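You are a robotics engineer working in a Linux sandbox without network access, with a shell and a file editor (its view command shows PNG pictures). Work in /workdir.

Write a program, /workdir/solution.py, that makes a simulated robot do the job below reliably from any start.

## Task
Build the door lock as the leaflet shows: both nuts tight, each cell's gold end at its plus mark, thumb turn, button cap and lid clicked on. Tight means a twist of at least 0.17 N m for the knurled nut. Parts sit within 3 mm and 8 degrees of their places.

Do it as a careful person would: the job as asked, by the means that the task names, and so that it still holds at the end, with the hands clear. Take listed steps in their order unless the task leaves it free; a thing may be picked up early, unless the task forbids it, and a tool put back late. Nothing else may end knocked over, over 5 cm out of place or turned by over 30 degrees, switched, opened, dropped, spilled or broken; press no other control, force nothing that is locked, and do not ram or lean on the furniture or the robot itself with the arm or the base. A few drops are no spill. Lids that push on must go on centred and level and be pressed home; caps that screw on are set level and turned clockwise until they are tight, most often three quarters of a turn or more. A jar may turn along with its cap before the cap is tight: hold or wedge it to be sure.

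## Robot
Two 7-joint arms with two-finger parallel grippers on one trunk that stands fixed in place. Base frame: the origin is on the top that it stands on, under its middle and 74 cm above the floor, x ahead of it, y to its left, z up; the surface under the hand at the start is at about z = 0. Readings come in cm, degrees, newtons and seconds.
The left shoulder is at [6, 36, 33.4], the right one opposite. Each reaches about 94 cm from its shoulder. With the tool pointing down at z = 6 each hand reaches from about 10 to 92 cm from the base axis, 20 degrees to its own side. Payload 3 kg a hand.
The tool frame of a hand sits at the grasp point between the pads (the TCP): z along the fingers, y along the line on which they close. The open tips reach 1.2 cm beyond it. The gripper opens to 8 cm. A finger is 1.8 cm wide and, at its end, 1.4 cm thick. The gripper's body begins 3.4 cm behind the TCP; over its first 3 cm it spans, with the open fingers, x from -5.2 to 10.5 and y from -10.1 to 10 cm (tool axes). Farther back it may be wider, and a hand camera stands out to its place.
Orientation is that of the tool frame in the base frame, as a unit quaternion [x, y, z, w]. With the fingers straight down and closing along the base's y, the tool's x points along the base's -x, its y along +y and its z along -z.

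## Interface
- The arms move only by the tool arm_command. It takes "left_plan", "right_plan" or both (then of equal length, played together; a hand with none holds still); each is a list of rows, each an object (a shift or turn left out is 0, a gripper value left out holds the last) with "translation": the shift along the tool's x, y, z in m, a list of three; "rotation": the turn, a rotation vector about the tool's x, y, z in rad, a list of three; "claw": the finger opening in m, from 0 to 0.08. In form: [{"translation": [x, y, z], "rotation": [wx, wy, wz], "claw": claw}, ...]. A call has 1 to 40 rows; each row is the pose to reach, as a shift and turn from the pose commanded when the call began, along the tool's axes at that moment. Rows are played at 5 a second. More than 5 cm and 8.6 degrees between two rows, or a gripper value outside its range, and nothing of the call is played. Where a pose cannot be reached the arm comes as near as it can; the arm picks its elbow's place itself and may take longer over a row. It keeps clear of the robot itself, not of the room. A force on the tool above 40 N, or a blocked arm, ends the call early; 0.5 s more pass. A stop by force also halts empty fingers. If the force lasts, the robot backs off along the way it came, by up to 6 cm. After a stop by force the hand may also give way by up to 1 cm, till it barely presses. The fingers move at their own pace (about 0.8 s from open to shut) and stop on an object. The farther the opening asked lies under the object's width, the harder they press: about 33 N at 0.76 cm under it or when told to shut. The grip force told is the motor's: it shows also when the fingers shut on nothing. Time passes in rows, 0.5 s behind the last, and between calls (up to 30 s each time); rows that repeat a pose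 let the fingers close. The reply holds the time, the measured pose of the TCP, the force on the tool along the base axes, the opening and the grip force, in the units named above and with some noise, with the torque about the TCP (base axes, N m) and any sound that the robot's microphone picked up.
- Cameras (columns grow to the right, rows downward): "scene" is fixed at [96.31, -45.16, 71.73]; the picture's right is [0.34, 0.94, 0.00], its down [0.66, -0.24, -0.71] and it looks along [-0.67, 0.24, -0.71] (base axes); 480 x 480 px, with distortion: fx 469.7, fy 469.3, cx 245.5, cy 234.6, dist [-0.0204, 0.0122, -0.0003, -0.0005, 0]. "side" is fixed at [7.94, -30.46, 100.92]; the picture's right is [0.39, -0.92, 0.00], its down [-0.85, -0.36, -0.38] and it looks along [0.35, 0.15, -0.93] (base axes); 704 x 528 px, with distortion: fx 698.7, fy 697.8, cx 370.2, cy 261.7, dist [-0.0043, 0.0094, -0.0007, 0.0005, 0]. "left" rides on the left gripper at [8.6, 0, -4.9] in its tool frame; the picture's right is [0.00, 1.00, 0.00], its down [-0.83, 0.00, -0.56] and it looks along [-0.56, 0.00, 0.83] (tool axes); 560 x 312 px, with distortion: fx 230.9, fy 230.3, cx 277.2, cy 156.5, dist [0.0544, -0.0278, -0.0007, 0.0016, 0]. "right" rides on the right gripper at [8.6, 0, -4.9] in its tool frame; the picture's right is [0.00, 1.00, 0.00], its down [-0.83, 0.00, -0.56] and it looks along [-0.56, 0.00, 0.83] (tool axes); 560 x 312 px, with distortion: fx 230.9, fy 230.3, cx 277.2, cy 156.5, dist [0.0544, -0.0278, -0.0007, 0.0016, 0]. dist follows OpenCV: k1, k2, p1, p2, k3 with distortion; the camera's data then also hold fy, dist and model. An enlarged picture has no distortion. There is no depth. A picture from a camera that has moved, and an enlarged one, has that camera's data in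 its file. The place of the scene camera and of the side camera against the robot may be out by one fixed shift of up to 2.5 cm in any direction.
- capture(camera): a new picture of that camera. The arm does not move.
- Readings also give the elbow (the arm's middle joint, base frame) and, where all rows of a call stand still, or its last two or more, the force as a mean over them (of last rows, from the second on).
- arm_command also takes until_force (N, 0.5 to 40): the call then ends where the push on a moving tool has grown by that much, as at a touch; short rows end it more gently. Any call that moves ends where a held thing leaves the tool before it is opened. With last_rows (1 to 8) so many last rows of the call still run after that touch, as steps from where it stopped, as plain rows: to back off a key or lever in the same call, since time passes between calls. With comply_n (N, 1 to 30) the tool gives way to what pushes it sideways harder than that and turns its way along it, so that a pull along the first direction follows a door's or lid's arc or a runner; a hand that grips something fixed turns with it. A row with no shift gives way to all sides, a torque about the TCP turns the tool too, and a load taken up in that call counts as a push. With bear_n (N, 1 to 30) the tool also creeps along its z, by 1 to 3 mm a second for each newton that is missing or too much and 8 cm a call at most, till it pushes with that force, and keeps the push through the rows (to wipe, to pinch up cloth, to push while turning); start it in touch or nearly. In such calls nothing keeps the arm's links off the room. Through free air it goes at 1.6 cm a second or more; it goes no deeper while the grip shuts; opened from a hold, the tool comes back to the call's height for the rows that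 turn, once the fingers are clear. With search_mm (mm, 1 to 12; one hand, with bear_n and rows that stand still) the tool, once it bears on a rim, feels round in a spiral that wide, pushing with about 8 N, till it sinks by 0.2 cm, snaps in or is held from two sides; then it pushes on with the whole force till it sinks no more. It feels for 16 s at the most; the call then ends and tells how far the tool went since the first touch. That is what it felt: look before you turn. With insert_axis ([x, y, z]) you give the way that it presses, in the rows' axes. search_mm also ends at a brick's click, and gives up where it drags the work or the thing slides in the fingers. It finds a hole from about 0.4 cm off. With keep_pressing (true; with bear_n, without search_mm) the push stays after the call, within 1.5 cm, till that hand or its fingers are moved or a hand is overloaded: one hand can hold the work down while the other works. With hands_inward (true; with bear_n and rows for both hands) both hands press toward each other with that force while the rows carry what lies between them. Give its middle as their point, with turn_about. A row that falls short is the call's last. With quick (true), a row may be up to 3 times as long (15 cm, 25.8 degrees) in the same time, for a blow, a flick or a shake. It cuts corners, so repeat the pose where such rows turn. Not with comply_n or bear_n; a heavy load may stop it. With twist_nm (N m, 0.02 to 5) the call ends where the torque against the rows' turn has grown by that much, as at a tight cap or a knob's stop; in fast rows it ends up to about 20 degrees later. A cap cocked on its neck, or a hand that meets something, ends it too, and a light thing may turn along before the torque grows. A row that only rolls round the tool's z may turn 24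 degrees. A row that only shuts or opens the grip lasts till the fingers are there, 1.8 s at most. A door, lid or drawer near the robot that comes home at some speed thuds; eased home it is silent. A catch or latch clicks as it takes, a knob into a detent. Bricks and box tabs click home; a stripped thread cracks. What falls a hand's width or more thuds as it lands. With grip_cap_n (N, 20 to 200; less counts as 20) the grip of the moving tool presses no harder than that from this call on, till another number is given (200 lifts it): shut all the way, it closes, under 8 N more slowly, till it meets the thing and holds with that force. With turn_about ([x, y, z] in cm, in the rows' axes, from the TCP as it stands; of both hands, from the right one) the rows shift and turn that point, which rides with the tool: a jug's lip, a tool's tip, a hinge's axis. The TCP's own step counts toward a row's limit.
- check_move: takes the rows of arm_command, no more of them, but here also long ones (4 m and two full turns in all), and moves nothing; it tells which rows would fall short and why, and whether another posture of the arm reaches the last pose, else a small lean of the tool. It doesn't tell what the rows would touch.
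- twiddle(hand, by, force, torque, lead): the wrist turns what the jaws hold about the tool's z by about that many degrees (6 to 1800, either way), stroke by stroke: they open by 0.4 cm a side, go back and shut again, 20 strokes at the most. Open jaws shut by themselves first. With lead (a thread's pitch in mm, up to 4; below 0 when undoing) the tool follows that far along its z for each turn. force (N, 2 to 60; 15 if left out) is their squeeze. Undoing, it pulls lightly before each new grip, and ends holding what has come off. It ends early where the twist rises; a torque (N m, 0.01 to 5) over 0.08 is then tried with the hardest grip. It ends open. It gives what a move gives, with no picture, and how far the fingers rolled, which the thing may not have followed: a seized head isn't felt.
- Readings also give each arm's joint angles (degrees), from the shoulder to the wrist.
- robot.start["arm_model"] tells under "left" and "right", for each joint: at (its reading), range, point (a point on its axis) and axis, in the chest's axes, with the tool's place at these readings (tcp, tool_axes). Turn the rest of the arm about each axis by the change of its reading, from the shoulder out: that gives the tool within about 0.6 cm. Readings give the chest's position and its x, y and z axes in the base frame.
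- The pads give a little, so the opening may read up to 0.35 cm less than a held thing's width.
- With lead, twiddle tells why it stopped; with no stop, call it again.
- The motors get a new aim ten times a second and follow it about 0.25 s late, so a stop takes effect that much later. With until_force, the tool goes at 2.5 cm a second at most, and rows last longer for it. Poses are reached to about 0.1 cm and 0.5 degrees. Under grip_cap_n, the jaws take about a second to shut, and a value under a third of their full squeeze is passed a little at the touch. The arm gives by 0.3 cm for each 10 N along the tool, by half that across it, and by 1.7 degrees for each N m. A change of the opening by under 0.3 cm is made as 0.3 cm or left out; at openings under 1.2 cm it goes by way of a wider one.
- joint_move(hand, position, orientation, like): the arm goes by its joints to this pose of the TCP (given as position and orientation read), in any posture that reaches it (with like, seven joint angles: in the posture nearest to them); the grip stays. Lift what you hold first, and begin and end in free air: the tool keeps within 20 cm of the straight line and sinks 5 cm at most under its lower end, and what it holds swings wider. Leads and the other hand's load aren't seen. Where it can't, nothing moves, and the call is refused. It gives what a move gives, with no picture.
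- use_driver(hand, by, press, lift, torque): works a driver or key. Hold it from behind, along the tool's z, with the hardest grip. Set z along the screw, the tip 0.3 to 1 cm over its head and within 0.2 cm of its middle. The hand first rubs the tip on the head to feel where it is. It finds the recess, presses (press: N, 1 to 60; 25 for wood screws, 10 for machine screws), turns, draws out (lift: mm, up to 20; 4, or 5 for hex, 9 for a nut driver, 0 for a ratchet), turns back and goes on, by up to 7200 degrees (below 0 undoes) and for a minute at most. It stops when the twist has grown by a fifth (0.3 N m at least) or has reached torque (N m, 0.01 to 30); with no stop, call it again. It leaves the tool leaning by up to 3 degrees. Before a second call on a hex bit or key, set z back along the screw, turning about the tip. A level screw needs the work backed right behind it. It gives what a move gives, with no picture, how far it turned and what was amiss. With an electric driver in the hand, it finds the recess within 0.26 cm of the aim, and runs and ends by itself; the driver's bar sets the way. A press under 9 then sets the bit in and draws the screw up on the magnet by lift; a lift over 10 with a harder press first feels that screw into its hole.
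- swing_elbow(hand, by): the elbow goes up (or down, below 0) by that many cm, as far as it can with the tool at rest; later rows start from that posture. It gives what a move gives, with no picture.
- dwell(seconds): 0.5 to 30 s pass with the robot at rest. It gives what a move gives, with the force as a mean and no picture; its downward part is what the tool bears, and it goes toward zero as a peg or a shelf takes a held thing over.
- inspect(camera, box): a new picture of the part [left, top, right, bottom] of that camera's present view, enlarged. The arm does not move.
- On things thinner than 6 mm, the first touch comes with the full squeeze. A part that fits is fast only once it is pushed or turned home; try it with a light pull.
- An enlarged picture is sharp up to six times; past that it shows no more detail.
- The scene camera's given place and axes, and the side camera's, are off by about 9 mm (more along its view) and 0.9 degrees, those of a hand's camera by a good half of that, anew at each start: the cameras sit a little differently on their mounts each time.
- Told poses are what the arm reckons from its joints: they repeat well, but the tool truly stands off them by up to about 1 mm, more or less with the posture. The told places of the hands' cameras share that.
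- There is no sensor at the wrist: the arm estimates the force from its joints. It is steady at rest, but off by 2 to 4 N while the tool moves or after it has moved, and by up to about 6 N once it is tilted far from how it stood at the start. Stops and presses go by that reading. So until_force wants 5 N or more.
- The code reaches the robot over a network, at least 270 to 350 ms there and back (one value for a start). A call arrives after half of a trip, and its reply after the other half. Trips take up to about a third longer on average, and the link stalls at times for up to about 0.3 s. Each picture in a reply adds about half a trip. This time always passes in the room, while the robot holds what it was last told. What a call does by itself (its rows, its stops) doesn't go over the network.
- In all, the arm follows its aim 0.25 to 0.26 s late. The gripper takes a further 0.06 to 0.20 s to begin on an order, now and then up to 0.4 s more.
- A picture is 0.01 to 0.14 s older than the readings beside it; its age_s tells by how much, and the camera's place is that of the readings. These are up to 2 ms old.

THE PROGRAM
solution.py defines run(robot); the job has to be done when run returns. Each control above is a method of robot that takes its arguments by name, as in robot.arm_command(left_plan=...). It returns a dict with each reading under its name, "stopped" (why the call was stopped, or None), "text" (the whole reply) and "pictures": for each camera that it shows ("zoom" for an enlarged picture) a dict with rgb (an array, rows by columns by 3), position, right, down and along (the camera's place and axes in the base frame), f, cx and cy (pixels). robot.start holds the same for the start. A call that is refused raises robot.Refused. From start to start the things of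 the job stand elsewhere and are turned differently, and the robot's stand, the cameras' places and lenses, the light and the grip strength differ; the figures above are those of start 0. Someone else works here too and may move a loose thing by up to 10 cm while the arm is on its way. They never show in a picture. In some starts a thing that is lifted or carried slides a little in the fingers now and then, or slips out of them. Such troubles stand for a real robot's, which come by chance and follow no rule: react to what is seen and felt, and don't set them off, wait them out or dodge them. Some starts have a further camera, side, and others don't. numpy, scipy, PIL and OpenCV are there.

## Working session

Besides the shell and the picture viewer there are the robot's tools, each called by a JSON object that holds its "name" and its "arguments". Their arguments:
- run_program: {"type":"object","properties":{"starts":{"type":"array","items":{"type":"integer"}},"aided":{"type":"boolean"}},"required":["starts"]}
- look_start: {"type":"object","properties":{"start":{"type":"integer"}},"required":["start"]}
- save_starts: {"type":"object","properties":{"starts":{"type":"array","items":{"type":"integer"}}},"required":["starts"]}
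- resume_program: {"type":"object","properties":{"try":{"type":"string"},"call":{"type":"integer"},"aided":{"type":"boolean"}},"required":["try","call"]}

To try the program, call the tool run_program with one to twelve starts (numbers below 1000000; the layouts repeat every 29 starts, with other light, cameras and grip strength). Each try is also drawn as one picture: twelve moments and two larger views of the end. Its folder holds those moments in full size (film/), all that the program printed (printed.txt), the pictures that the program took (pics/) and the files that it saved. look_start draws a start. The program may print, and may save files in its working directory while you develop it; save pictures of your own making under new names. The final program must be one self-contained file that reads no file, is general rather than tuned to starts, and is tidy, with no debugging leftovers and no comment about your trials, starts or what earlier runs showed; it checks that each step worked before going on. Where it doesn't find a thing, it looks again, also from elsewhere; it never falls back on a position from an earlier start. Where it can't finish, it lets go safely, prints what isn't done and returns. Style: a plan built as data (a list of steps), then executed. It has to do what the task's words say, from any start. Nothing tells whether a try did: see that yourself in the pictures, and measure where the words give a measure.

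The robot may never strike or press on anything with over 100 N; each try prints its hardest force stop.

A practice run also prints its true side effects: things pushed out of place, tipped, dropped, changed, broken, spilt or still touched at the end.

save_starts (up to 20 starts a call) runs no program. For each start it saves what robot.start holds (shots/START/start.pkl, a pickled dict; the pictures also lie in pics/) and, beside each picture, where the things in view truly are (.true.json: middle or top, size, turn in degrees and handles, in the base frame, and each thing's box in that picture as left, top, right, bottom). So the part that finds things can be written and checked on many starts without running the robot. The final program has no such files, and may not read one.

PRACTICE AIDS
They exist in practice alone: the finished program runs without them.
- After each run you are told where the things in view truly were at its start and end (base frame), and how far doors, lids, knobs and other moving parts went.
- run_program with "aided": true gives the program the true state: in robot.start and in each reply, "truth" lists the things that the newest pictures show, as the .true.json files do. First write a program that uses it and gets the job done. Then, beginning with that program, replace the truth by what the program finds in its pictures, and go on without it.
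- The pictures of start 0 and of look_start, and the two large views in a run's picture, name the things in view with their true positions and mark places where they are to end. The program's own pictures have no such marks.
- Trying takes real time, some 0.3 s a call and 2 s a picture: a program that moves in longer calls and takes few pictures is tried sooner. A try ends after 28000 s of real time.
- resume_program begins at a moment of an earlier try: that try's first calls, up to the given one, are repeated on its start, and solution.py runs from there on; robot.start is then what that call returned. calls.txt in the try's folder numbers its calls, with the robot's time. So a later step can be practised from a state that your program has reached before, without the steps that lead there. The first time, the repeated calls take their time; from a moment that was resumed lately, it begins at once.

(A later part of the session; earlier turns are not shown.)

```bash
cd /workdir && cat src/j_work.py && cat src/i_steps.py
```

```text
# ---------------------------------------------------------------- handling the parts
# How far a pose may be off its guess, along and about the axes.

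LYING = (0.4, 0.4, 0.04, 0.05, 0.05, 5)
STANDING = (0.2, 0.2, 0.15, 0.05, 0.05, 0.3)
HELD_LEVEL = (0.5, 0.1, 0.5, 0.1, 0.1, 2)
HELD_TILTED = (0.5, 0.1, 0.5, 2, 12, 3)
SEATED = (0.3, 0.3, 0.3, 3, 3, 4)
SPIRAL = np.array([(r * np.cos(84 * r), r * np.sin(84 * r), -0.18) for r in 0.34 * np.sqrt(np.linspace(0, 1, 75))])
NUT_TORQUE_NM = (0.21, 0.3)
NUT_LEAD = 0.1 / 360


class Builder(Station):
    """Carries out the steps.

    `carry` is what a hand holds now, with the hold as last seen; `tried` is the newest plan, and `seated` the one that
    has brought the present step's part into its seat.
    """

    def __init__(self, robot):
        super().__init__(robot)
        self.planner = Planner(self.room, self.bench)
        self.carry = self.tried = self.seated = None

    def persist(self, step, work, tries):
        """Repeats work on a step till it is done; after a trouble it clears the hands and looks for what has gone."""
        self.planner.failed, self.seated = [], None
        for _ in range(tries):
            self.tried = None
            try:
                self.clear_hands()
                while self.bench.gaps:
                    self.seek(self.bench.gaps.pop())
                if work():
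                    return True
            except Trouble as trouble:
                print(f'Trouble with the {step.kind.name}: {trouble}.')
                if self.tried:
                    self.planner.shun(self.tried)
        return False

    def make_way(self, steps):
        """Moves the parts that the growing lock would shut in to a better place, while it is still low."""
        def fetch(step, earlier):
            self.room.daring = 0.0
            carry = self.plan(step, self.planner.shut_in(step, earlier), early=True)
            if carry:
                self.take(carry)
                self.set_down(sure=True)
            return not carry

        for k, step in enumerate(steps):
            self.persist(step, partial(fetch, step, steps[:k]), 5)

    def do(self, step):
        if not self.persist(step, partial(self.advance, step), 20):
            raise Impasse(f'the {step.kind.name} could not be fitted')

    def advance(self, step):
        """Brings a step's part to a better place on the table, or into its seat; tells whether it is fitted."""
        if self.seated and self.seated.thing in self.bench.things:
            self.go(self.arms[self.seated.hand], self.seated.put.above)
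            return self.finish(step, self.seated)
        for _ in range(2):
            if not self.bench.loose(step.kind):
                self.seek(self.base.xy)
            things = [thing for thing in self.bench.things if thing.perched] or self.bench.loose(step.kind)
            carry = self.plan(step, things)
            if carry:
                break
            for thing in things:
                self.bench.forget(thing)
        else:
            raise Impasse(f'no hand can take the {step.kind.name}' if things else f'the {step.kind.name} is not to be found')
        self.take(carry)
        if not carry.direct:
            return self.set_down(sure=not carry.thing.fallen)
        self.seated = self.fit_in(step)
        return self.finish(step, self.seated)

    def plan(self, step, things, early=False):
        """A Carry for one of these things: to the seat, or else, or if it is too early, to a better place on the table."""
        seat = self.base.at @ step.seat @ shift(z=step.stop)
        for daring in (0.0, 0.8, 1.6) if things else ():
            self.room.daring = daring
            ways = self.planner.fitting(step, seat)
            direct = (self.planner.direct(step, thing, thing.at, seat, ways) for thing in things if not (early or thing.fallen))
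            other = (self.planner.bettering(step, thing, seat, ways) for thing in sorted(things, key=lambda thing: thing.fallen))
            self.tried = min(filter(None, direct), key=lambda carry: carry.cost, default=None) or next(filter(None, other), None)
            if self.tried:
                carry = self.tried; trace('==', step.kind.name, 'direct' if carry.direct else 'clearing' if carry.thing.perched else 'righting' if carry.thing.fallen else 'relay', carry.hand, carry.cost, carry.width, np.degrees(np.arccos(-carry.hold[2, 2])), self.link.readings['t'], 'daring', self.room.daring, 'early' * early)
                return self.tried
        return None

    # -- taking and putting

    def take(self, carry):
        arm, thing, kind = self.arms[carry.hand], carry.thing, carry.thing.kind

        def confirm():
            if thing in self.bench.things and not thing.perched and not self.examine(arm, thing):
                self.bench.forget(thing)
            if thing not in self.bench.things or thing.kind is not kind or norm(apply(thing.at - carry.take.part, kind.points)).max() > 2:
                raise Trouble('it does not lie as it did')

        self.go(arm, carry.take.above)
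        arm.grip(carry.take.opening)
        thing.at = carry.take.part
        self.notice(arm)
        confirm()
        hold = carry.hold @ shift(y=carry.side)
        tool = thing.at @ hold
        self.approach(arm, raised(tool, max(thing.points[:, 2].max() + TIP + 1, tool[2, 3] + 2.5)))
        if thing.strayed:
            confirm()
        view = self.view(arm, arm.close_up(thing.surround(0.3)), thing)
        at, edges = fit([view], thing.kind.solids, thing.at, LYING)
        trace('near', untwist(inv(thing.at) @ at), edges, truly(self.link, kind.part, at @ kind.rest))
        if edges < 0.35:
            self.bench.forget(thing)
            raise Trouble('it is not under the hand')
        thing.at, tool = at, at @ hold
        if hand_gap(tool, hand_boxes(carry.take.opening), self.bench.skin(thing.xy, 12, [thing])) < -0.1:
            raise Trouble('there is no room for the fingers')
        self.approach(arm, tool)
        width = arm.grip(0)
        self.carry = replace(carry, width=width)
        arm.load = max(EMPTY_HAND, norm(apply(inv(carry.hold), thing.kind.points)).max() + 1)
        trace('grip', untwist(inv(tool) @ arm.at), width, carry.width, arm.reading('grip_force'))
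        if not -0.2 - (0.4 if thing.perched else 0.14) * carry.width < width - carry.width < 0.3 + thing.perched:
            self.let_go(arm, carry.take.opening, at)
            raise Trouble('the fingers did not get it right')
        self.rise(arm, thing.kind.lift)

    def approach(self, arm, goal):
        if arm.line(goal, 0.5, until_force=12):
            raise Trouble('the hand met something')

    def look_in_hand(self, arm):
        """Sets the hold right by a picture, since a part may lie off the middle or slide in the fingers."""
        carry, thing = self.carry, self.carry.thing
        if abs(arm.width - carry.width) > 0.2 + 0.1 * carry.width:
            raise Trouble('it has slipped')
        thing.at = arm.at @ inv(carry.hold)
        view = self.view(arm, arm.close_up(thing.surround(0.5)), thing)
        tool, solids = view[0].tool, placed(thing.kind.solids, inv(carry.hold))
        level, tilted = (max((fit([view], solids, tool, spread, 0.5, tool @ shift(z=slid)) for slid in (0, 0.45)),
                             key=lambda found: found[1]) for spread in (HELD_LEVEL, HELD_TILTED))
        seen, edges = tilted if tilted[1] > level[1] + 0.08 else level
        trace('in hand', untwist(inv(tool) @ level[0]), level[1], untwist(inv(tool) @ tilted[0]), tilted[1], arm.width)
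        if edges < 0.4:
            raise Trouble('it lies askew in the fingers')
        carry.hold = carry.hold @ inv(seen) @ tool

    def let_go(self, arm, opening, at):
        self.carry.thing.at, self.carry, arm.load = at, None, 0.0
        arm.release(opening)

    def set_down(self, sure):
        """Puts the held thing on the table. Unless it is sure to stay as it is put, it has to be found again."""
        arm, thing, put = self.arms[self.carry.hand], self.carry.thing, self.carry.put
        self.go(arm, put.above)
        with suppress(Trouble):
            self.look_in_hand(arm)
        goal = put.part @ self.carry.hold
        if not arm.line(shift(z=1.5) @ goal, 0.5, until_force=10):
            arm.line(shift(z=-0.1) @ goal, 0.2, until_force=8)
        trace('set down', (arm.at - goal)[:3, 3], arm.reading('force'))
        self.let_go(arm, put.opening, put.part)
        if not sure or (arm.at - goal)[2, 3] > 0.6:
            self.bench.forget(thing)
        self.rise(arm)

    def clear_hands(self):
        """Puts aside what a hand still holds, or notes that it has gone."""
        if self.carry:
            arm, thing = self.arms[self.carry.hand], self.carry.thing
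            if arm.grip(0) < 0.3:
                trace('DROPPED', thing.kind.name, arm.at[:3, 3], [(T[:3, 3].round(1).tolist(), t) for T, t in true_now(self.link, thing.kind.part)])
                self.let_go(arm, 3, pose((*arm.at[:2, 3], 0)))
                self.bench.forget(thing)
            else:
                self.rise(arm, thing.kind.lift)
                self.carry = self.planner.aside(self.carry)
                self.set_down(sure=False)

    # -- fitting

    def host(self, step):
        """What the step's part is set on, and that thing's pose in the base's frame."""
        return (self.bench.first(COVER), COVER_SEAT) if step.kind is CAP else (self.base, np.eye(4))

    def fit_in(self, step):
        """Brings the held part into its seat, lets it go and gives the Carry that did so."""
        carry, arm = self.carry, self.arms[self.carry.hand]
        host, home = self.host(step)
        self.go(arm, carry.put.above)
        carry.clicks = self.link.clicks
        for _ in range(2):
            place = self.line_up(arm, step, host, inv(self.base.at @ home) @ carry.put.part)
            if self.lower(arm, step, place):
                break
            arm.line(shift(z=step.entry + 0.5) @ arm.aim)
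        else:
            raise Trouble('it does not go into its seat')
        if step.sink:
            place[:2, 3] = (arm.at @ inv(carry.hold))[:2, 3]
            self.stroke(arm, place, carry)
        self.let_go(arm, carry.put.opening, shift(z=-step.stop) @ place)
        carry.thing.fitted = True
        return carry

    def line_up(self, arm, step, host, seat):
        """Holds the part near its seat, sees both in one view and brings it over the seat; tells where to let it go."""
        over = shift(z=step.entry - step.stop)
        tool = shift(z=1.3) @ over @ host.at @ seat @ self.carry.hold
        aside = next((x for x in np.arange(2 * step.kind.radius - 7.6, 0, -1.5) if arm.can_reach(tool @ shift(-x))), 0)
        arm.line(tool @ shift(-aside))
        self.look_in_hand(arm)
        seen, edges = fit([self.view(arm, arm.picture(), host)], host.kind.solids, host.at, STANDING)
        trace('host', untwist(inv(host.at) @ seen), edges)
        place = (seen if edges > 0.35 else host.at) @ seat
        place = pose(place[:3, 3], yaw_of(place))
        if aside:
            arm.line(shift(z=1.3) @ over @ place @ self.carry.hold)
        self.approach(arm, shift(z=0.4) @ over @ place @ self.carry.hold)
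        trace('over seat', untwist(inv(arm.aim) @ arm.at), arm.reading('force'))
        return place

    def lower(self, arm, step, place):
        """Lowers the part by feel; where it catches, slides it round in a spiral. Tells whether it got down."""
        goal, level, pieces = place @ self.carry.hold, np.inf, []
        off = np.zeros(3)
        while True:
            stopped = arm.line(shift(*off[:2], -0.1) @ goal, 0.12, until_force=8)
            off = (arm.at - goal)[:3, 3]
            trace('down', stopped, off, arm.reading('force'), truly(self.link, step.kind, place))
            if arm.width < 0.3:
                raise Trouble('it has slipped')
            if off[2] < step.slack:
                arm.line(shift(*off) @ goal)
                return True
            if off[2] < level - 0.1:
                level, pieces = off[2], np.array_split(off * [level < np.inf, level < np.inf, 1] + SPIRAL, 5)
            if not pieces:
                return False
            stopped = arm.path([shift(*point) @ goal for point in pieces.pop(0)], until_force=14)
            off = (arm.at - goal)[:3, 3]
            trace('slid', stopped, off, arm.reading('force'))

    def finish(self, step, carry):
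        """Makes a seated part fast, draws the hand back and looks at the result."""
        arm, fast = self.arms[carry.hand], True
        if step.finish == 'screw':
            fast = self.screw(arm, step, carry)
        elif step.finish:
            fast = all(self.press(arm, carry.thing, spot, carry.clicks + (step.finish == 'click')) for spot in step.spots)
        self.rise(arm)
        host, home = self.host(step)
        seat = inv(self.base.at @ home) @ shift(z=-step.stop) @ carry.put.part
        carry.thing.at = host.at @ seat
        arms = itertools.chain([arm], (self.go_look(carry.thing.at[:3, 3], (distance,)) for distance in (22, 30)))
        if not any(self.is_seated(looking, carry.thing, host, seat) for looking in arms):
            self.bench.forget(carry.thing)
            raise Trouble('it is not in its seat')
        if not fast:
            raise Trouble('it is not fast')
        return True

    def press(self, arm, thing, spot, clicks):
        """Presses a part with the shut fingertips; tells whether it went down and the clicks have been heard."""
        top = tool_at(apply(thing.at, [0, spot, thing.kind.height + TIP]), yaw_of(arm.aim @ POINTING_DOWN))
        over = shift(z=1.2) @ top
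        if arm.width > 0.3:
            arm.line(raised(arm.aim, over[2, 3]))
            arm.grip(0)
        arm.line(over, 1)
        for across, force in ((0, 24), (0.4, 30), (-0.4, 30), (0, 35)):
            arm.line(top @ shift(across, 0, 1.5), 0.1, until_force=force)
            down = (arm.at - top)[2, 3] < 0.32 and self.link.clicks >= clicks
            trace('pressed', (arm.at - top)[:3, 3], arm.reading('force'), self.link.clicks - clicks, truly(self.link, thing.kind, thing.at))
            arm.line(over)
            if down:
                return True
        return False

    def stroke(self, arm, nut, carry):
        """Turns the gripped nut clockwise about its axis; tells by how much, and whether it stalled."""
        start, roll = arm.aim, carry.put.roll
        stalled = arm.path([nut @ pose((0, 0, -angle * NUT_LEAD), -angle) @ inv(nut) @ start
                            for angle in np.linspace(0, roll, 2 + int(roll / 8))[1:]],
                           twist_nm=float(np.clip(0.009 * arm.reading('grip_force'), *NUT_TORQUE_NM)))
        turned = untwist(inv(start) @ arm.at)[5]
        carry.turned += turned
        trace('stroke', turned, stalled, (arm.at - nut)[:3, 3], arm.reading('force'), arm.reading('ft_torque'), arm.width, truly(self.link, NUT, nut))
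        return turned, stalled

    def screw(self, arm, step, carry):
        """Turns the nut down stroke by stroke; tells whether it stands the twist, with fresh grips as well."""
        nut, stalls, limit = carry.thing.at, 0, carry.turned + 1.5 * step.sink / NUT_LEAD
        arm.grip(carry.put.opening)
        while carry.turned < limit:
            height = max(step.sink - carry.turned * NUT_LEAD, 0)
            start = shift(z=height) @ nut @ holding(NUT.grips[0], 0)
            arm.roll(untwist(inv(arm.aim) @ start)[5])
            arm.line(start)
            held = arm.grip(0) > NUT.grips[0].width - 0.7
            turned, stalled = self.stroke(arm, nut, carry) if held else (0, False)
            stalls = stalled * (1 + stalls * (turned < 30))
            arm.grip(carry.put.opening)
            if not held or stalls >= (2 if height < 0.07 else 5):
                trace('screwed', carry.turned, stalls, self.link.readings['t'])
                return held
        return False

    def is_seated(self, arm, thing, host, seat):
        """Whether a close look shows a part in its seat on the host, and the right way round."""
        picture = arm.close_up(thing.surround(4))
        seen, _ = fit([self.view(arm, picture, host)], host.kind.solids, host.at, STANDING, 0.25)
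        at, edges = fit([self.view(arm, picture, thing)], thing.kind.solids, seen @ seat, SEATED)
        off = untwist(inv(seen @ seat) @ at)
        colours, reversed_colours = (likeness(picture, thing.kind, at @ way) for way in EITHER_WAY)
        trace('seated', off, edges, colours, reversed_colours, truly(self.link, thing.kind, host.at @ seat))
        return edges > 0.45 and colours > max(0.35, reversed_colours - 0.15) and np.all(np.abs(off) < (0.5, 0.5, 0.6, 7, 7, 8))


def run(robot):
    builder = B[0] = Builder(robot)
    left = leaflet_steps((1, 1, 1, 1))
    try:
        left = leaflet_steps(builder.survey())
        builder.make_way(left)
        while left:
            builder.do(left[0])
            left.pop(0)
    except (Trouble, Impasse) as trouble:
        print(f'Stopped: {trouble}.')
    with suppress(Trouble):
        builder.clear_hands()
    for arm in builder.arms.values():
        with suppress(Trouble):
            builder.park(arm)
    print('Not done: ' + ', '.join(step.kind.name for step in left) if left else 'The lock is built.')


# ---------------------------------------------------------------- the leaflet's steps

@dataclass
class Step:
    """A part and its seat in the base's frame.

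    The part meets its guides `entry` above the seat and is let go `stop` above it. `finish` is what makes it fast,
    and `spots` are the places along its y at which it is pressed, one after the other.
    """
    kind: Kind
    seat: np.ndarray
    entry: float
    finish: str = ''
    stop: float = 0.0
    spots: tuple = (0.0,)

    @property
    def slack(self):
        """How far short the part may stop and still be in its guides; a cell rests on its springs."""
        return 0.35 if self.finish == 'press' else min(0.3, 0.45 * (self.entry - self.stop))

    @property
    def sink(self):
        """How far the part goes down on a thread."""
        return self.stop if self.finish == 'screw' else 0.0


COVER_SEAT = shift(4.3, 0, DECK)
COVER_TOP = DECK + 3.4


def leaflet_steps(plus_ends):
    """The plan, for a holder with its plus marks at these ends (1 or -1 along y).

    A cell is pressed down at its plus end first, so that the nub does not catch on the holder's wall.
    """
    return [*(Step(CELL, pose((x, 0, DECK), 90 - 90 * end), 1.0, 'press', 0.65, (2.9, -2.9)) for x, end in zip(SLOTS, plus_ends)),
            Step(BUZZER, shift(*RING, DECK), 0.4),
            Step(BOLT, shift(BOLT_PIN[0] + 2.14, BOLT_PIN[1], DECK), 1.05),
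            Step(BOARD, shift(1.3, -3.22, 2.2), 0.75),
            Step(MOTOR, shift(*CRADLE, DECK), 0.4),
            Step(LARGE_GEAR, shift(*SPINDLE, 2.2), 4.55),
            Step(SMALL_GEAR, shift(*POST, 2.2), 1.75),
            Step(COVER, COVER_SEAT, 5.1),
            *(Step(NUT, shift(*stud, COVER_TOP), 0.9, 'screw', 0.6) for stud in STUDS),
            Step(CAP, COVER_SEAT @ shift(*STEM, 3.4), 0.65, 'click'),
            Step(TURN, shift(*SPINDLE, DECK + 4.6), 0.5, 'click'),
            Step(LID, shift(-6.3, 0, DECK), 3.4, 'click')]
```

```bash
cd /workdir && cat src/h_look.py src/f_bench.py
```

```text
# ---------------------------------------------------------------- looking round

LOOSE = sorted((RACK, *PARTS), key=lambda kind: -kind.radius)
FACING_THE_ROBOT = range(-165, 0, 15)


class Station:
    """The robot at its table: moves the hands about and keeps track of what lies where."""

    def __init__(self, robot):
        self.room, self.bench = Room(), Bench()
        self.link = Link(robot, self.room)
        self.arms = {hand: Arm(hand, self.link, self.room) for hand in HANDS}
        self.surveyed = False

    @property
    def base(self):
        return self.bench.first(BASE)

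    # -- moving

    def rise(self, arm, height=CLEAR_HEIGHT):
        """Draws the hand back from the work, gently at first."""
        if arm.at[2, 3] < height - 0.5:
            start, end = arm.aim[2, 3], height + 2 * abs(arm.aim[2, 0])
            levels = start + np.cumsum([GENTLE] * 4 + [1.2] + [2.5] * 8)
            arm.path([raised(arm.aim, level) for level in (*levels[levels < end], end)])

    def waits(self, hand):
        return np.abs(JOINT_WEIGHT * (self.room.posture[hand] - self.room.parked[hand])).max() < 15

    def park(self, arm):
        if not self.waits(arm.name):
            self.rise(arm)
            arm.travel(self.room.parked[arm.name])

    def go(self, arm, posture):
        if not arm.load:
            self.rise(arm)
        self.park(self.arms[OTHER[arm.name]])
        arm.travel(posture)

    def go_look(self, point, distances, hands=HANDS, yaws=range(0, 360, 45), leans=(30, 15, 0), earlier=()):
        """Brings a hand's camera over a point, from another side than in the earlier pictures, and gives that arm."""
        options = []
        for hand, distance, lean, yaw in itertools.product(hands, distances, leans, yaws):
            tool = tool_at((0, 0, 0), yaw + yaw_of(self.base.at), lean)
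            tool = shift(*(point - apply(tool @ MOUNT, [0, 0, distance]))) @ tool
            q, cost = self.room.choices(hand, tool)
            if len(q):
                alike = sum(20 * np.exp(-(tilt_of(inv(picture.at) @ tool @ MOUNT) / 25) ** 2) for picture in earlier)
                options.append((cost[0] + alike + (yaw % 180 > 0) + abs(leans[0] - lean) / 8 + 3 * self.waits(hand), hand, q[0]))
        if not options:
            raise Trouble('no hand can look there')
        _, hand, q = min(options, key=lambda option: option[0])
        self.go(self.arms[hand], q)
        return self.arms[hand]

    # -- seeing

    def view(self, arm, picture, thing):
        """A picture with the solids that may hide parts of a thing in it."""
        return picture, [*self.bench.solids(thing.xy, thing.kind.radius + 10, [thing]),
                         *placed(finger_solids(arm.width), picture.tool)]

    def in_sight(self, arm, picture, points, without=()):
        """Which points show well in a hand's picture."""
        eye = picture.at[:3, 3]
        local = apply(inv(picture.at), points)
        clear = picture.inside(picture.pixels(local), 3) & (norm(local[:, :2]) < 1.4 * local[:, 2])
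        clear &= norm((points - eye)[:, :2]) < 1.3 * (eye - points)[:, 2]
        solids = [*self.bench.solids(eye, 99, without), *self.room.tall, *placed(finger_solids(arm.width), picture.tool)]
        clear[clear] = ~blocked(eye, points[clear], solids) & ~self.room.hides(eye, points[clear], arm.name)
        return clear

    def shows(self, arm, picture, thing):
        """The share of a thing's top that would show in the picture; none if the picture's border cuts it."""
        if not picture.inside(picture.project(thing.surround(0))).all():
            return 0.0
        top = apply(thing.at, np.vstack(list(probes(thing.kind)[0].values())) + [0, 0, 0.05])
        return self.in_sight(arm, picture, top, [thing]).mean()

    def examine(self, arm, thing, margin=1.0):
        """Takes a close look at where a thing is thought to be and sets its pose right; tells whether it is there."""
        picture = arm.close_up(thing.surround(margin + thing.strayed / 2))
        kinds = sorted(thing.kind.part.lies if thing.strayed else [thing.kind], key=lambda kind: kind is not thing.kind)
        LAST[:] = []
        guess = pose((*thing.xy, self.bench.ground(thing)), yaw_of(thing.at))
        found = identify(self.view(arm, picture, thing), kinds, guess, thing in self.bench.things)
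        trace('examine', thing.kind.name, thing.at[:3, 3], yaw_of(thing.at), found and round(tilt_of(found[0].rest)), [f'{tilt_of(k.rest):.0f}:{e:.2f}/{s:.2f}' for k, e, s, *_ in LAST], truly(self.link, thing.kind.part, found[1] @ found[0].rest if found else thing.at))
        if found:
            thing.kind, thing.at = found
        return bool(found)

    def notice(self, arm):
        """Forgets the things that have left their places in the hand's view, and adds those that are lacking."""
        picture = arm.picture()
        for thing in [t for t in self.bench.things if t.kind.part in PARTS and not (t.fitted or t.perched)]:
            unlike = likeness(picture, thing.kind, thing.at) < 0.4 or abs(thing.at[2, 3] - self.bench.ground(thing)) > 0.3
            if unlike and self.shows(arm, picture, thing) > 0.9 and not self.examine(arm, thing):
                self.bench.forget(thing)
        eye = picture.at[:3, 3]
        picture.account_for([*self.bench.solids(eye, 99), *self.room.tall, *placed(finger_solids(arm.width), picture.tool)])
        for part in filter(self.bench.lacks, LOOSE):
            hits = [(score + 0.1 * (kind is part), Thing(kind, at)) for kind in (part.lies if self.surveyed else [part])
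                    for score, at in spot(picture, kind, eye, 1.3 * eye[2], self.bench.lacks(part) + 2,
                                          usable=lambda points: self.in_sight(arm, picture, points)) if score > 0.36]
            tried = []
            for score, thing in sorted(hits, key=lambda hit: -hit[0]):
                if (self.bench.lacks(part) and all(norm(thing.xy - xy) > 1.2 for xy in tried) and self.bench.has_room(thing)
                        and self.shows(arm, picture, thing) > 0.75):
                    tried.append(thing.xy)
                    trace('  hit', part.name, tilt_of(thing.kind.rest), score)
                    thing.strayed = self.surveyed
                    if self.examine(arm, thing) and self.bench.has_room(thing):
                        self.bench.things.append(thing)
                        picture.account_for(thing.solids)
        return picture

    def search(self, kinds, around):
        """Looks over the table, near a point first and then again from other heights, till none of these kinds is lacking."""
        grid = apply(self.base.at, list(itertools.product(range(-66, 67, 3), range(-33, 43, 3), [0.7])))
        grid = grid[~blocked(np.array([*self.base.xy, 999]), grid, self.base.solids + self.room.tall)]
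        grid = grid[cdist(grid, list(SHOULDER.values())).min(1) < 95]
        for distances in ((30, 35), (23, 40)):
            unseen = grid
            while len(unseen) > len(grid) / 60 and any(map(self.bench.lacks, kinds)):
                worth = (cdist(unseen, unseen) < 18) @ np.exp(-norm(unseen[:, :2] - around[:2]) / 20)
                target = unseen[worth.argmax()]
                unseen = unseen[norm(unseen - target) > 6]
                with suppress(Trouble):
                    arm = self.go_look(target, distances)
                    trace('station', arm.name, apply(inv(self.base.at), target), self.link.readings['t'])
                    unseen = unseen[~self.in_sight(arm, self.notice(arm), unseen)]

    def glance(self, xy):
        """Looks down on a place for lacking parts, and trusts only those that lie well clear of other things."""
        known = list(self.bench.things)
        with suppress(Trouble):
            self.notice(self.go_look(np.array([*xy, 0.7]), (30, 35)))
        self.bench.things = [thing for thing in self.bench.things if thing in known or self.bench.clearance(thing) > 1.5]

    def study(self, xy):
        """Looks at a place from three sides for the parts that are lacking, however they lie there."""
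        middle, views = np.array([*xy, 2.5]), []
        reach = 7.5 + max(part.radius for part in PARTS if self.bench.lacks(part))
        solids = [*self.bench.solids(xy, reach), *self.room.tall]
        for leans in ((30, 15), (5, 15), (5, 15)):
            with suppress(Trouble):
                arm = self.go_look(middle, (32, 27), leans=leans, earlier=[picture for picture, _ in views])
                arm.grip(8)
                picture = arm.close_up(circle(*middle, reach))
                views.append((picture, solids + placed(finger_solids(arm.width), picture.tool)))
        for part in filter(self.bench.lacks, PARTS) if len(views) > 1 else ():
            LAST[:] = []
            found = discover(views, part, middle, 7.5, solids)
            trace('study', part.name, middle, len(views), found and (tilt_of(found[0].rest), apply(found[1], found[0].middle).round(1).tolist(), round(tilt_of(found[1]))), [f'{e:.2f}/{c:.2f}' for k, e, c, *_ in sorted(LAST, key=lambda x: -x[1] * x[2])[:4]], truth_of(self.link, part))
            if found:
                kind, at = found
                thing = Thing(kind, pose(at[:3, 3], yaw_of(at)), strayed=True)
                if tilt_of(at) > 7 or abs(at[2, 3] - self.bench.ground(thing)) > 0.35:
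                    thing.kind = part.perched(at @ kind.rest)
                    thing.at = at @ kind.rest @ inv(thing.kind.rest)
                self.bench.things.append(thing)

    def seek(self, around):
        """Looks for the parts that have gone from a place: there, on the things near it, on the table, and on the rest."""
        tops = [*apply(self.base.at, [(x, 0, 0) for x in (-8, 0, 8)])[:, :2],
                *(t.xy for t in self.bench.things if t.kind in (COVER, LID, RACK) and not t.fitted)]
        tops.sort(key=lambda xy: norm(xy - around))
        near, far = ([partial(self.study, xy) for xy in tops if low < norm(xy - around) <= high] for low, high in ((4, 18), (18, 999)))
        for look in (partial(self.glance, around), partial(self.study, around), *near, partial(self.search, PARTS, around), *far):
            if any(map(self.bench.lacks, PARTS)):
                look()

    # -- getting to know the place

    def survey(self):
        """Finds the base, the leaflet and the parts, and tells at which end of each slot the plus mark is."""
        leaflet = self.find_base()
        for arm in sorted(self.arms.values(), key=lambda arm: self.waits(arm.name)):
            plus_ends = next(filter(None, (self.calibrate(arm, way) for way in (0, 15, 30))), None)
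            if not plus_ends:
                raise Trouble(f'the {arm.name} camera does not show the base clearly')
            self.notice(arm)
        self.room.tall = [LEAFLET_STAND.moved(self.base.at @ leaflet)]
        self.bench.fixed = np.array([point for point in self.room.tall[0].skin(0.5) if point[2] < 7])
        self.search(LOOSE, self.base.xy)
        self.surveyed = True
        return plus_ends

    def find_base(self):
        """Finds the base in any picture and makes sure of it from above; tells the leaflet's pose in its frame."""
        pictures, guesses = [Picture(data) for data in self.link.robot.start['pictures'].values()], []
        for attempt in range(6):
            guesses += [hit for picture in pictures for hit in spot(picture, BASE, (35, 0), 55, yaws=FACING_THE_ROBOT)[:1]]
            guesses.sort(key=lambda hit: hit[0])
            trace('base', [round(g[0], 2) for g in guesses])
            pictures = []
            with suppress(Trouble):
                if not guesses or guesses[-1][0] < 0.65 - 0.05 * attempt:
                    pictures = self.draw_back(15 * attempt)
                    continue
                guess = guesses.pop()[1]
                self.bench.things = [Thing(BASE, guess, True)]
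                self.room.furnish(guess, BEHIND_BASE.moved(guess))
                pictures = [self.go_look(apply(guess, [0, 13, 0]), (38, 44), yaws=range(10 * attempt, 360, 45)).picture()]
                base = self.locate(pictures[0], BASE, guess, 6)
                leaflet = self.locate(pictures[0], LEAFLET, base @ shift(y=26), 12)
                trace('leaflet', untwist(inv(base) @ leaflet))
                self.base.at = base
                self.room.furnish(base, LEAFLET_STAND.moved(leaflet))
                return inv(base) @ leaflet
        raise Trouble('the base and the leaflet are not to be found')

    def draw_back(self, swing):
        """Takes the hands up and outward, and gives new pictures from all cameras."""
        for arm in self.arms.values():
            arm.travel(folded(arm.q[0] + swing * np.sign(SHOULDER[arm.name][1]), *FOLDS[3]))
        return [Picture(self.link.call('capture', camera=name)['pictures'][name]) for name in self.link.robot.start['pictures']]

    def locate(self, picture, kind, guess, reach):
        """The pose of a large thing that stands within reach of a guess and is turned about the same."""
        hiding = placed(finger_solids(8), picture.tool)
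        fits = [(*fit([(picture, hiding)], kind.solids, at, (3, 2, 0.3, 1, 1, 4), kind.radius / 12), score)
                for score, at in spot(picture, kind, guess[:3, 3], reach, 2, yaw_of(guess) + np.arange(-10, 11, 5))]
        trace('locate', kind.name, [(untwist(inv(guess) @ f[0])[[0, 1, 5]].round(1).tolist(), round(f[1], 2), round(f[2], 2)) for f in fits])
        at, edges, colours = max(fits, key=lambda item: item[1] * item[2], default=(None, 0, 0))
        if edges < 0.45 or colours < 0.3:
            raise Trouble(f'the {kind.name} is not in view')
        return pose((*at[:2, 3], 0), yaw_of(at))

    def calibrate(self, arm, way):
        """Finds how the camera sits on the hand, from the fingers and the level base, and reads the plus marks."""
        with suppress(Trouble):
            self.go_look(self.base.at[:3, 3], (23, 27), [arm.name], range(way, 360, 45))
            arm.grip(7)
            whole = arm.picture()
            arm.mount, _ = mount_by_fingers(whole, arm.width)
            whole.at = whole.tool @ MOUNT @ arm.mount
            base = self.locate(whole, BASE, self.base.at, 5)
            holder, works = (arm.close_up(apply(base, [(x * side, y, 2) for x in (0, 11) for y in (-6, 6)])) for side in (-1, 1))
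            marks = arm.close_up(apply(arm.at, np.vstack([m.points for m in finger_marks(arm.width)])))
            views = [(picture, placed(finger_solids(arm.width), picture.tool)) for picture in (whole, holder, works)]
            for _ in range(3):
                arm.mount, fingers = mount_by_fingers(marks, arm.width, arm.mount)
                for picture, _ in views:
                    picture.at = picture.tool @ MOUNT @ arm.mount
                seen, edges = fit(views, BASE.solids, base, (1, 1, 1, 2, 2, 3))
                arm.mount = mount_by_base(whole, seen)
                base = whole.tool @ MOUNT @ arm.mount @ inv(whole.at) @ seen
            gold = [[sample(shade(holder, 'gold'), holder.project(apply(seen, plus_mark(slot, end)))[None]).mean()
                     for end in (1, -1)] for slot in SLOTS]
            lead = np.array(gold) @ [1, -1]
            trace('calibrated', arm.name, untwist(arm.mount), base[:3, 3], yaw_of(base), seen[2, 3], fingers, edges, lead)
            if fingers > 0.35 and edges > 0.6 and np.abs(lead).min() > 0.25:
                self.base.at = pose((*base[:2, 3], 0), yaw_of(base))
                return np.sign(lead).tolist()
        return None


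# ---------------------------------------------------------------- what lies where

@dataclass(eq=False)
class Thing:
    """A thing at its level pose. One that has `strayed` from where it first lay may lie in any way."""
    kind: Kind
    at: np.ndarray
    fitted: bool = False
    strayed: bool = False

    @property
    def fallen(self):
        return self.kind is not self.kind.part

    @property
    def perched(self):
        """Whether it rests on or against another thing, in a way of its own."""
        return self.kind not in self.kind.part.lies

    @property
    def solids(self):
        return placed(self.kind.solids, self.at)

    @property
    def points(self):
        return apply(self.at, self.kind.points)

    @property
    def xy(self):
        return self.at[:2, 3]

    def surround(self, margin):
        """Points that enclose all that the thing may take up, and a margin."""
        points = np.vstack([apply(self.at @ doubt, self.kind.points) for doubt in self.kind.doubts])
        return (points[:, None] + circle(0, 0, 0, margin, 4)).reshape(-1, 3)


class Bench:
    """The things on the table, as last seen, the places from which things have gone, and points on what is `fixed`."""

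    def __init__(self, things=()):
        self.things, self.gaps, self.fixed = list(things), [], np.zeros((0, 3))

    def forget(self, thing):
        self.things.remove(thing)
        self.gaps.append(thing.xy)

    def first(self, kind):
        return next((t for t in self.things if t.kind is kind), None)

    def loose(self, kind):
        return [t for t in self.things if t.kind.part is kind and not t.fitted]

    def lacks(self, kind):
        return PARTS.get(kind, 1) - sum(t.kind.part is kind for t in self.things)

    def has_room(self, thing):
        """Whether a thing could lie there without being inside another; a cell may lie on the rack."""
        top = apply(thing.at, np.vstack(list(probes(thing.kind)[0].values()))) * [1, 1, 0]
        others = [t for t in self.near(thing.xy, thing.kind.radius, [thing]) if {t.kind, thing.kind} != {CELL, RACK}]
        return not others or blocked(np.array([*thing.xy, 999]), top, [s for t in others for s in t.solids]).mean() < 0.2

    def clearance(self, thing):
        """The gap between a thing and the others, as seen from above."""
        return cdist(thing.points[:, :2], self.skin(thing.xy, thing.kind.radius + 3, [thing])[:, :2]).min(initial=3)

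    def ground(self, thing):
        """The height at which a loose thing lies: on the table, or a cell on the rack."""
        rack = self.first(RACK)
        on_rack = rack and thing.kind is CELL and np.all(np.abs(apply(inv(rack.at), thing.at[:3, 3])[:2]) < (7.4, 1.2))
        return 0.5 if on_rack else 0.0

    def near(self, xy, reach, without=()):
        return [t for t in self.things if t not in without and norm(t.xy - xy[:2]) < reach + t.kind.radius]

    def solids(self, xy, reach, without=()):
        return [s for t in self.near(xy, reach, without) for s in t.solids]

    def skin(self, xy, reach, without=()):
        fixed = self.fixed[norm(self.fixed[:, :2] - xy[:2]) < reach]
        return np.vstack([fixed, *(apply(t.at, t.kind.skin) for t in self.near(xy, reach, without))])
```

```bash
cd /workdir && cat src/c_motion.py
```

```text
# ---------------------------------------------------------------- moving clear of things

class Trouble(Exception):
    """A step did not work; the program may try it again."""


class Impasse(Exception):
    """The job cannot be brought any further."""


class Refusal(Trouble):
    """The robot would not do a call."""


SELF_PAIRS = np.array([(i, j) for i, j in itertools.combinations(range(len(SPHERES)), 2)
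                       if SPHERE_LINK[j] - SPHERE_LINK[i] >= 4
                       or SPHERE_LINK[i] == 4 and SPHERE_LINK[j] == 6 and SPHERES[i, 2] < -5])
GENTLE = 0.6
JOINT_WEIGHT = np.array([1, 1, 1, 1, 0.6, 0.6, 0.35])
FOLDS = ((-44, 140), (-30, 125), (-35, 105), (-20, 85), (-25, 75))


def folded(way, shoulder, elbow):
    """An arm drawn in toward its own foot, with the tool pointing down."""
    return np.array([way, shoulder, 0, elbow, 0, 180 - shoulder - elbow, 0.0])


class Room:
    """What the links must keep clear of: the robot itself, the table, walls and tall things.

    The robot stops short of itself unasked, so where there is no other way that margin may be cut by `daring`.
    """

    def __init__(self):
        self.walls = np.zeros((0, 4))
        self.tall, self.daring = [], 0.0
        self.posture, self.parked = {}, {}
        self.refused = {hand: [] for hand in HANDS}
        self.random = np.random.default_rng(0)

    def furnish(self, base, stand):
        """Sets the walls behind and beside the work, and a place for each arm to wait that is far from the work."""
        feet = apply(inv(base), list(SHOULDER.values()))[:, 0]
        back = apply(inv(base), stand.points.mean(0))[1] + 4
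        self.walls = np.array([(0, -1, 0, back), (1, 0, 0, max(64, 14 - feet.min())),
                               (-1, 0, 0, max(64, 14 + feet.max()))]) @ inv(base)
        self.tall = [stand]
        places = [*itertools.product(range(-40, 41, 16), range(-20, 21, 10)), *itertools.product((-9, 0, 9), (-4, 4))]
        tools = [base @ tool_at((x, y, 5), yaw) for x, y in places for yaw in range(0, 360, 90)]
        self.parked = {}
        self.parked = {hand: self.waiting_posture(hand, base, tools) for hand in HANDS}

    def waiting_posture(self, hand, base, tools):
        """The folded posture that is least in the way of the other arm at these tool poses, and easy to swing to."""
        theirs = np.vstack([self.choices(OTHER[hand], T)[0][:1] for T in tools])
        if not len(theirs):
            raise Trouble('the work is out of reach')
        centres = sphere_centres(OTHER[hand], theirs).reshape(-1, 3)
        toward = np.degrees(np.arctan2(*(base[:3, 3] - SHOULDER[hand])[1::-1]))

        def cost(q):
            gaps = cdist(centres, sphere_centres(hand, q[None])[0]).reshape(len(theirs), -1).min(1)
            cramped = max(0, 3 - self.clearance(hand, np.linspace(np.r_[toward, q[1:]], q, 16), {}).min())
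            overhead = max(0, 55 - norm((tool_pose(hand, q) - base)[:2, 3]))
            return abs(q[0] - toward) / 30 - q[3] / 25 + 8 * np.clip(26 - gaps, 0, 14).mean() + 3 * cramped + overhead / 6

        return min((folded(way, *bend) for way in range(-150, 151, 15) for bend in FOLDS), key=cost)

    def clearance(self, hand, q, others, load=0.0):
        """The least gap of each posture, with the other arm as in `others` and a ball of radius `load` in hand."""
        centres, radii, links = sphere_centres(hand, q), SPHERES[:, 3], SPHERE_LINK
        i, j = SELF_PAIRS.T
        own = [norm(centres[:, i] - centres[:, j]) - radii[i] - radii[j] - np.where(links[i] < 2, OWN_MARGIN, -0.5)]
        gaps = [centres[..., 2] - radii + np.where(links < 6, -4.5, 2)]
        for shoulder in SHOULDER.values():
            outer = centres[:, links >= 2]
            beyond = np.stack([norm((outer - shoulder)[..., :2]), outer[..., 2]], -1) - FOOT_ZONE
            own.append(norm(beyond.clip(0)) + beyond.max(-1).clip(None, 0) - radii[links >= 2])
        if load:
            centres = np.concatenate([centres, tool_points(hand, q)[:, None]], 1)
            radii, links = np.r_[radii, load], np.r_[links, 6]
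        fixed = STAND_SPHERES
        if OTHER[hand] in others:
            other = sphere_centres(OTHER[hand], others[OTHER[hand]][None])[0]
            fixed = np.vstack([fixed, np.c_[other, SPHERES[:, 3] + OWN_MARGIN]])
        outer = links >= 2
        apart = cdist(centres[:, outer].reshape(-1, 3), fixed[:, :3]) - fixed[:, 3]
        own.append(apart.min(1).reshape(len(q), -1) - radii[outer])
        gaps += [centres[:, outer] @ wall[:3] + wall[3] - radii[outer] for wall in self.walls]
        gaps += [(centres @ s.planes[:, :3].T + s.planes[:, 3]).max(-1) - radii for s in self.tall]
        return np.minimum(np.hstack(own).min(1) + self.daring, np.hstack(gaps).min(1))

    def hides(self, eye, points, hand=None):
        """Which points the robot hides from an eye, not counting the hand that carries the eye."""
        balls = np.vstack([STAND_SPHERES] + [np.c_[sphere_centres(h, self.posture[h][None])[0], SPHERES[:, 3]]
                                             [(SPHERE_LINK < 6) | (h != hand)] for h in HANDS])
        rays, centres = points - eye, balls[:, :3] - eye
        share = (rays @ centres.T / norm(rays)[:, None] ** 2).clip(0, 1)
        return (norm(share[..., None] * rays[:, None] - centres) < balls[:, 3]).any(1)

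    def strain(self, hand, q):
        """How awkward each posture is, or how like one that the robot refused; infinite where it is not free."""
        spare, gap = limit_room(hand, q), self.clearance(hand, q, self.parked)
        cost = ((q[:, 2] / 50) ** 2 + (q[:, 4] / 60) ** 2 + 25 / spare.clip(1) + 6 / gap.clip(0.5, 8)
                + (np.minimum(q[:, 3] - 60, 0) / 15) ** 2
                + sum(8 * np.exp(-(norm((q - refused)[:, :6]) / 40) ** 2) for refused in self.refused[hand]))
        return np.where((spare > 7) & (gap > 0.7), cost, np.inf)

    def choices(self, hand, T):
        """Free postures for a tool pose with their costs, the most comfortable first."""
        q = postures(hand, T)
        q = q[(limit_room(hand, q) > 13) & (np.abs(q[:, 2]) < 100) & (np.abs(q[:, 4]) < 120) & (q[:, 3] > 35)]
        cost = self.strain(hand, q) if len(q) else np.zeros(0)
        order = np.argsort(cost)[:np.isfinite(cost).sum()]
        return q[order], cost[order]

    def route(self, hand, start, goal, load):
        """Postures through which straight joint moves lead to the goal, well above the work."""
        ends = np.array([start, goal])
        at_ends = self.clearance(hand, ends, self.posture, load) - 0.3
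        floor = min(CLEAR_HEIGHT + 2, tool_points(hand, ends)[:, 2].min()) - 1.5

        def free(a, b):
            q = np.linspace(a, b, 2 + int(np.abs(JOINT_WEIGHT * (b - a)).max() / 2))
            level = link_frames(hand, q)[0][:, 6, 2, 2].max() < -0.2
            need = (at_ends + (cdist(q * JOINT_WEIGHT, ends * JOINT_WEIGHT) - 15).clip(0) / 15).min(1).clip(None, 2.5)
            return (level and tool_points(hand, q)[:, 2].min() > floor
                    and np.all(self.clearance(hand, q, self.posture, load) > need))

        if free(start, goal):
            return [goal]
        trees = [[[start]], [[goal]]]
        for attempt in range(2500):
            aim = self.random.normal(start + self.random.random() * (goal - start), (15 + attempt / 25) * JOINT_WEIGHT)
            aim = aim.clip(LIMITS[hand][:, 0] + 14, LIMITS[hand][:, 1] - 14)
            grown = []
            for tree in trees:
                path = min(tree, key=lambda p: norm(JOINT_WEIGHT * (p[-1] - aim)))
                for share in (1.0, 0.3):
                    step = path[-1] + share * (aim - path[-1])
                    if free(path[-1], step):
                        tree.append(path + [step])
                        grown += [tree[-1]] * (share == 1)
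                        break
            if len(grown) == 2:
                path, short = grown[0] + grown[1][-2::-1], [start]
                while len(path) > 1:
                    path = path[next((k for k in range(len(path) - 1, 1, -1) if free(path[0], path[k])), 1):]
                    short.append(path[0])
                return short[1:]
        raise Trouble(f'no free way for the {hand} arm')

    def lowered(self, hand, q, height, load):
        """A posture like this one with the tool down at a height, if that is free."""
        T = tool_pose(hand, q)
        way = follow(hand, q, shift(z=min(0, height - T[2, 3])) @ T)
        free = (limit_room(hand, way) > 13) & (self.clearance(hand, way, self.posture, load) > 2.5)
        return way[max(0, [*free, False].index(False) - 1)]


class Arm:
    """One arm with its hand and camera. `load` is how far what it holds stands out from the grasp point."""

    def __init__(self, name, link, room):
        self.name, self.link, self.room = name, link, room
        self.lens = Picture(link.robot.start['pictures'][name])
        self.mount = np.eye(4)
        self.load = 0.0
        self.aim = self.at

    def reading(self, key):
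        return np.array(self.link.readings[f'{self.name}_{key}'], float)

    @property
    def at(self):
        T = pose(self.reading('position'))
        T[:3, :3] = Rotation.from_quat(self.reading('orientation')).as_matrix()
        return T

    @property
    def q(self):
        return self.reading('joint angles') * SENSE[self.name]

    @property
    def width(self):
        return float(self.reading('gripper_width'))

    def can_reach(self, goal):
        return self.room.strain(self.name, follow(self.name, self.q, goal)[1:]).max() < np.inf

    def play(self, rows, **options):
        return self.link.call('arm_command', **{f'{self.name}_plan': rows}, **options)

    def path(self, poses, **options):
        """Goes through poses, one a row. With until_force or twist_nm it tells whether it was stopped."""
        moves = [untwist(inv(self.aim) @ T) for T in poses]
        stopped = self.play([{'translation': (move[:3] / 100).tolist(), 'rotation': np.radians(move[3:]).tolist()}
                             for move in moves], **options)['stopped']
        astray = norm(untwist(inv(poses[-1]) @ self.at) / [1, 1, 1, 5, 5, 5]) > 0.7
        self.aim = self.at if stopped or astray else poses[-1]
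        if astray and not stopped:
            self.room.refused[self.name].append(self.q)
        if stopped and not options or astray and not stopped:
            raise Trouble(f'the {self.name} hand did not get where it was sent')
        return bool(stopped)

    def line(self, goal, pace=GENTLE, **options):
        """Goes straight, `pace` cm a row."""
        move = untwist(inv(self.aim) @ goal)
        count = int(np.clip(np.ceil(max(norm(move[:3]) / pace, norm(move[3:]) / 7)), 1, 40))
        return self.path([between(self.aim, goal, k / count) for k in range(1, count + 1)], **options)

    def roll(self, angle):
        """Turns the hand quickly about its own axis."""
        count = int(abs(angle) / 23) + 1
        self.path([self.aim @ turn(z=angle * k / count) for k in range(1, count + 1)])

    def grip(self, opening, **options):
        if self.play([{'claw': float(np.clip(opening, 0, 8)) / 100}], **options)['stopped']:
            self.aim = self.at
        return self.width

    def release(self, opening):
        """Opens the fingers, and wider for as long as they still clamp something."""
        for wider in opening + np.array([0, 0.4, 0.8]):
            if self.grip(wider) < wider - 0.15 or self.reading('grip_force') < 8:
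                break

    def travel(self, goal):
        """Goes by the joints to a posture on a way that is clear, and level if the hand holds something.

        The robot finds its own way past a piece that it refuses.
        """
        corners, pieces = [self.q, *self.room.route(self.name, self.q, goal, self.load or EMPTY_HAND)], []
        for start, end in zip(corners, corners[1:]):
            way = tool_points(self.name, np.linspace(start, end, 9))
            bow = norm(way - np.linspace(way[0], way[-1], 9)).max()
            count = 1 + int(max(np.sqrt(bow / (1.5 if self.load else 5)), np.abs(JOINT_WEIGHT * (end - start)).max() / 70))
            pieces.extend(np.linspace(start, end, count + 1)[1:])
        height = tool_points(self.name, np.array([self.q, goal]))[:, 2].max()
        for q in pieces[:-1]:
            with suppress(Refusal):
                self.swing(self.room.lowered(self.name, q, height, self.load) if self.load else q)
        try:
            self.swing(goal)
        except Refusal:
            self.room.refused[self.name].append(goal)
            raise

    def swing(self, q):
        T = tool_pose(self.name, q)
        stopped = self.link.call('joint_move', hand=self.name, position=T[:3, 3].tolist(),
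                                 orientation=Rotation.from_matrix(T[:3, :3]).as_quat().tolist(),
                                 like=(q * SENSE[self.name]).tolist())['stopped']
        self.aim = T
        if stopped or norm((self.at - T)[:3, 3]) > 2:
            self.aim = self.at
            raise Trouble(f'the {self.name} arm was stopped on its way')

    def picture(self, box=None):
        if box is None:
            data = self.link.call('capture', camera=self.name)['pictures'][self.name]
        else:
            data = self.link.call('inspect', camera=self.name, box=[int(round(b)) for b in box])['pictures']['zoom']
        picture = Picture(data)
        picture.tool = picture.told @ inv(MOUNT)
        picture.tool[:3, 3] = self.reading('position')
        picture.at = picture.tool @ MOUNT @ self.mount
        return picture

    def close_up(self, points, most=4.0):
        """A picture enlarged to just hold these points."""
        self.lens.at = self.at @ MOUNT @ self.mount
        size = np.array([self.lens.width, self.lens.height])
        uv = self.lens.project(points).clip(0, size)
        half = size / 2 * np.clip(np.max((np.ptp(uv, axis=0) + 16) / size), 1 / most, 1)
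        middle = np.clip((uv.min(0) + uv.max(0)) / 2, half, size - half)
        return self.picture(np.r_[middle - half, middle + half])


class Link:
    """The robot, with its newest readings and the number of clicks that it has heard."""

    def __init__(self, robot, room):
        self.robot, self.room, self.readings, self.clicks = robot, room, {}, 0
        self.note(robot.start)

    def note(self, reply):
        self.readings.update(reply)
        for hand in HANDS:
            self.room.posture[hand] = np.array(self.readings[f'{hand}_joint angles'], float) * SENSE[hand]

    def call(self, control, **arguments):
        try:
            reply = getattr(self.robot, control)(**arguments)
        except self.robot.Refused as refusal:
            raise Refusal(f'{control} was refused: {refusal}') from None
        self.note(reply)
        self.clicks += 'snap' in str(reply.get('heard'))
        return reply
```

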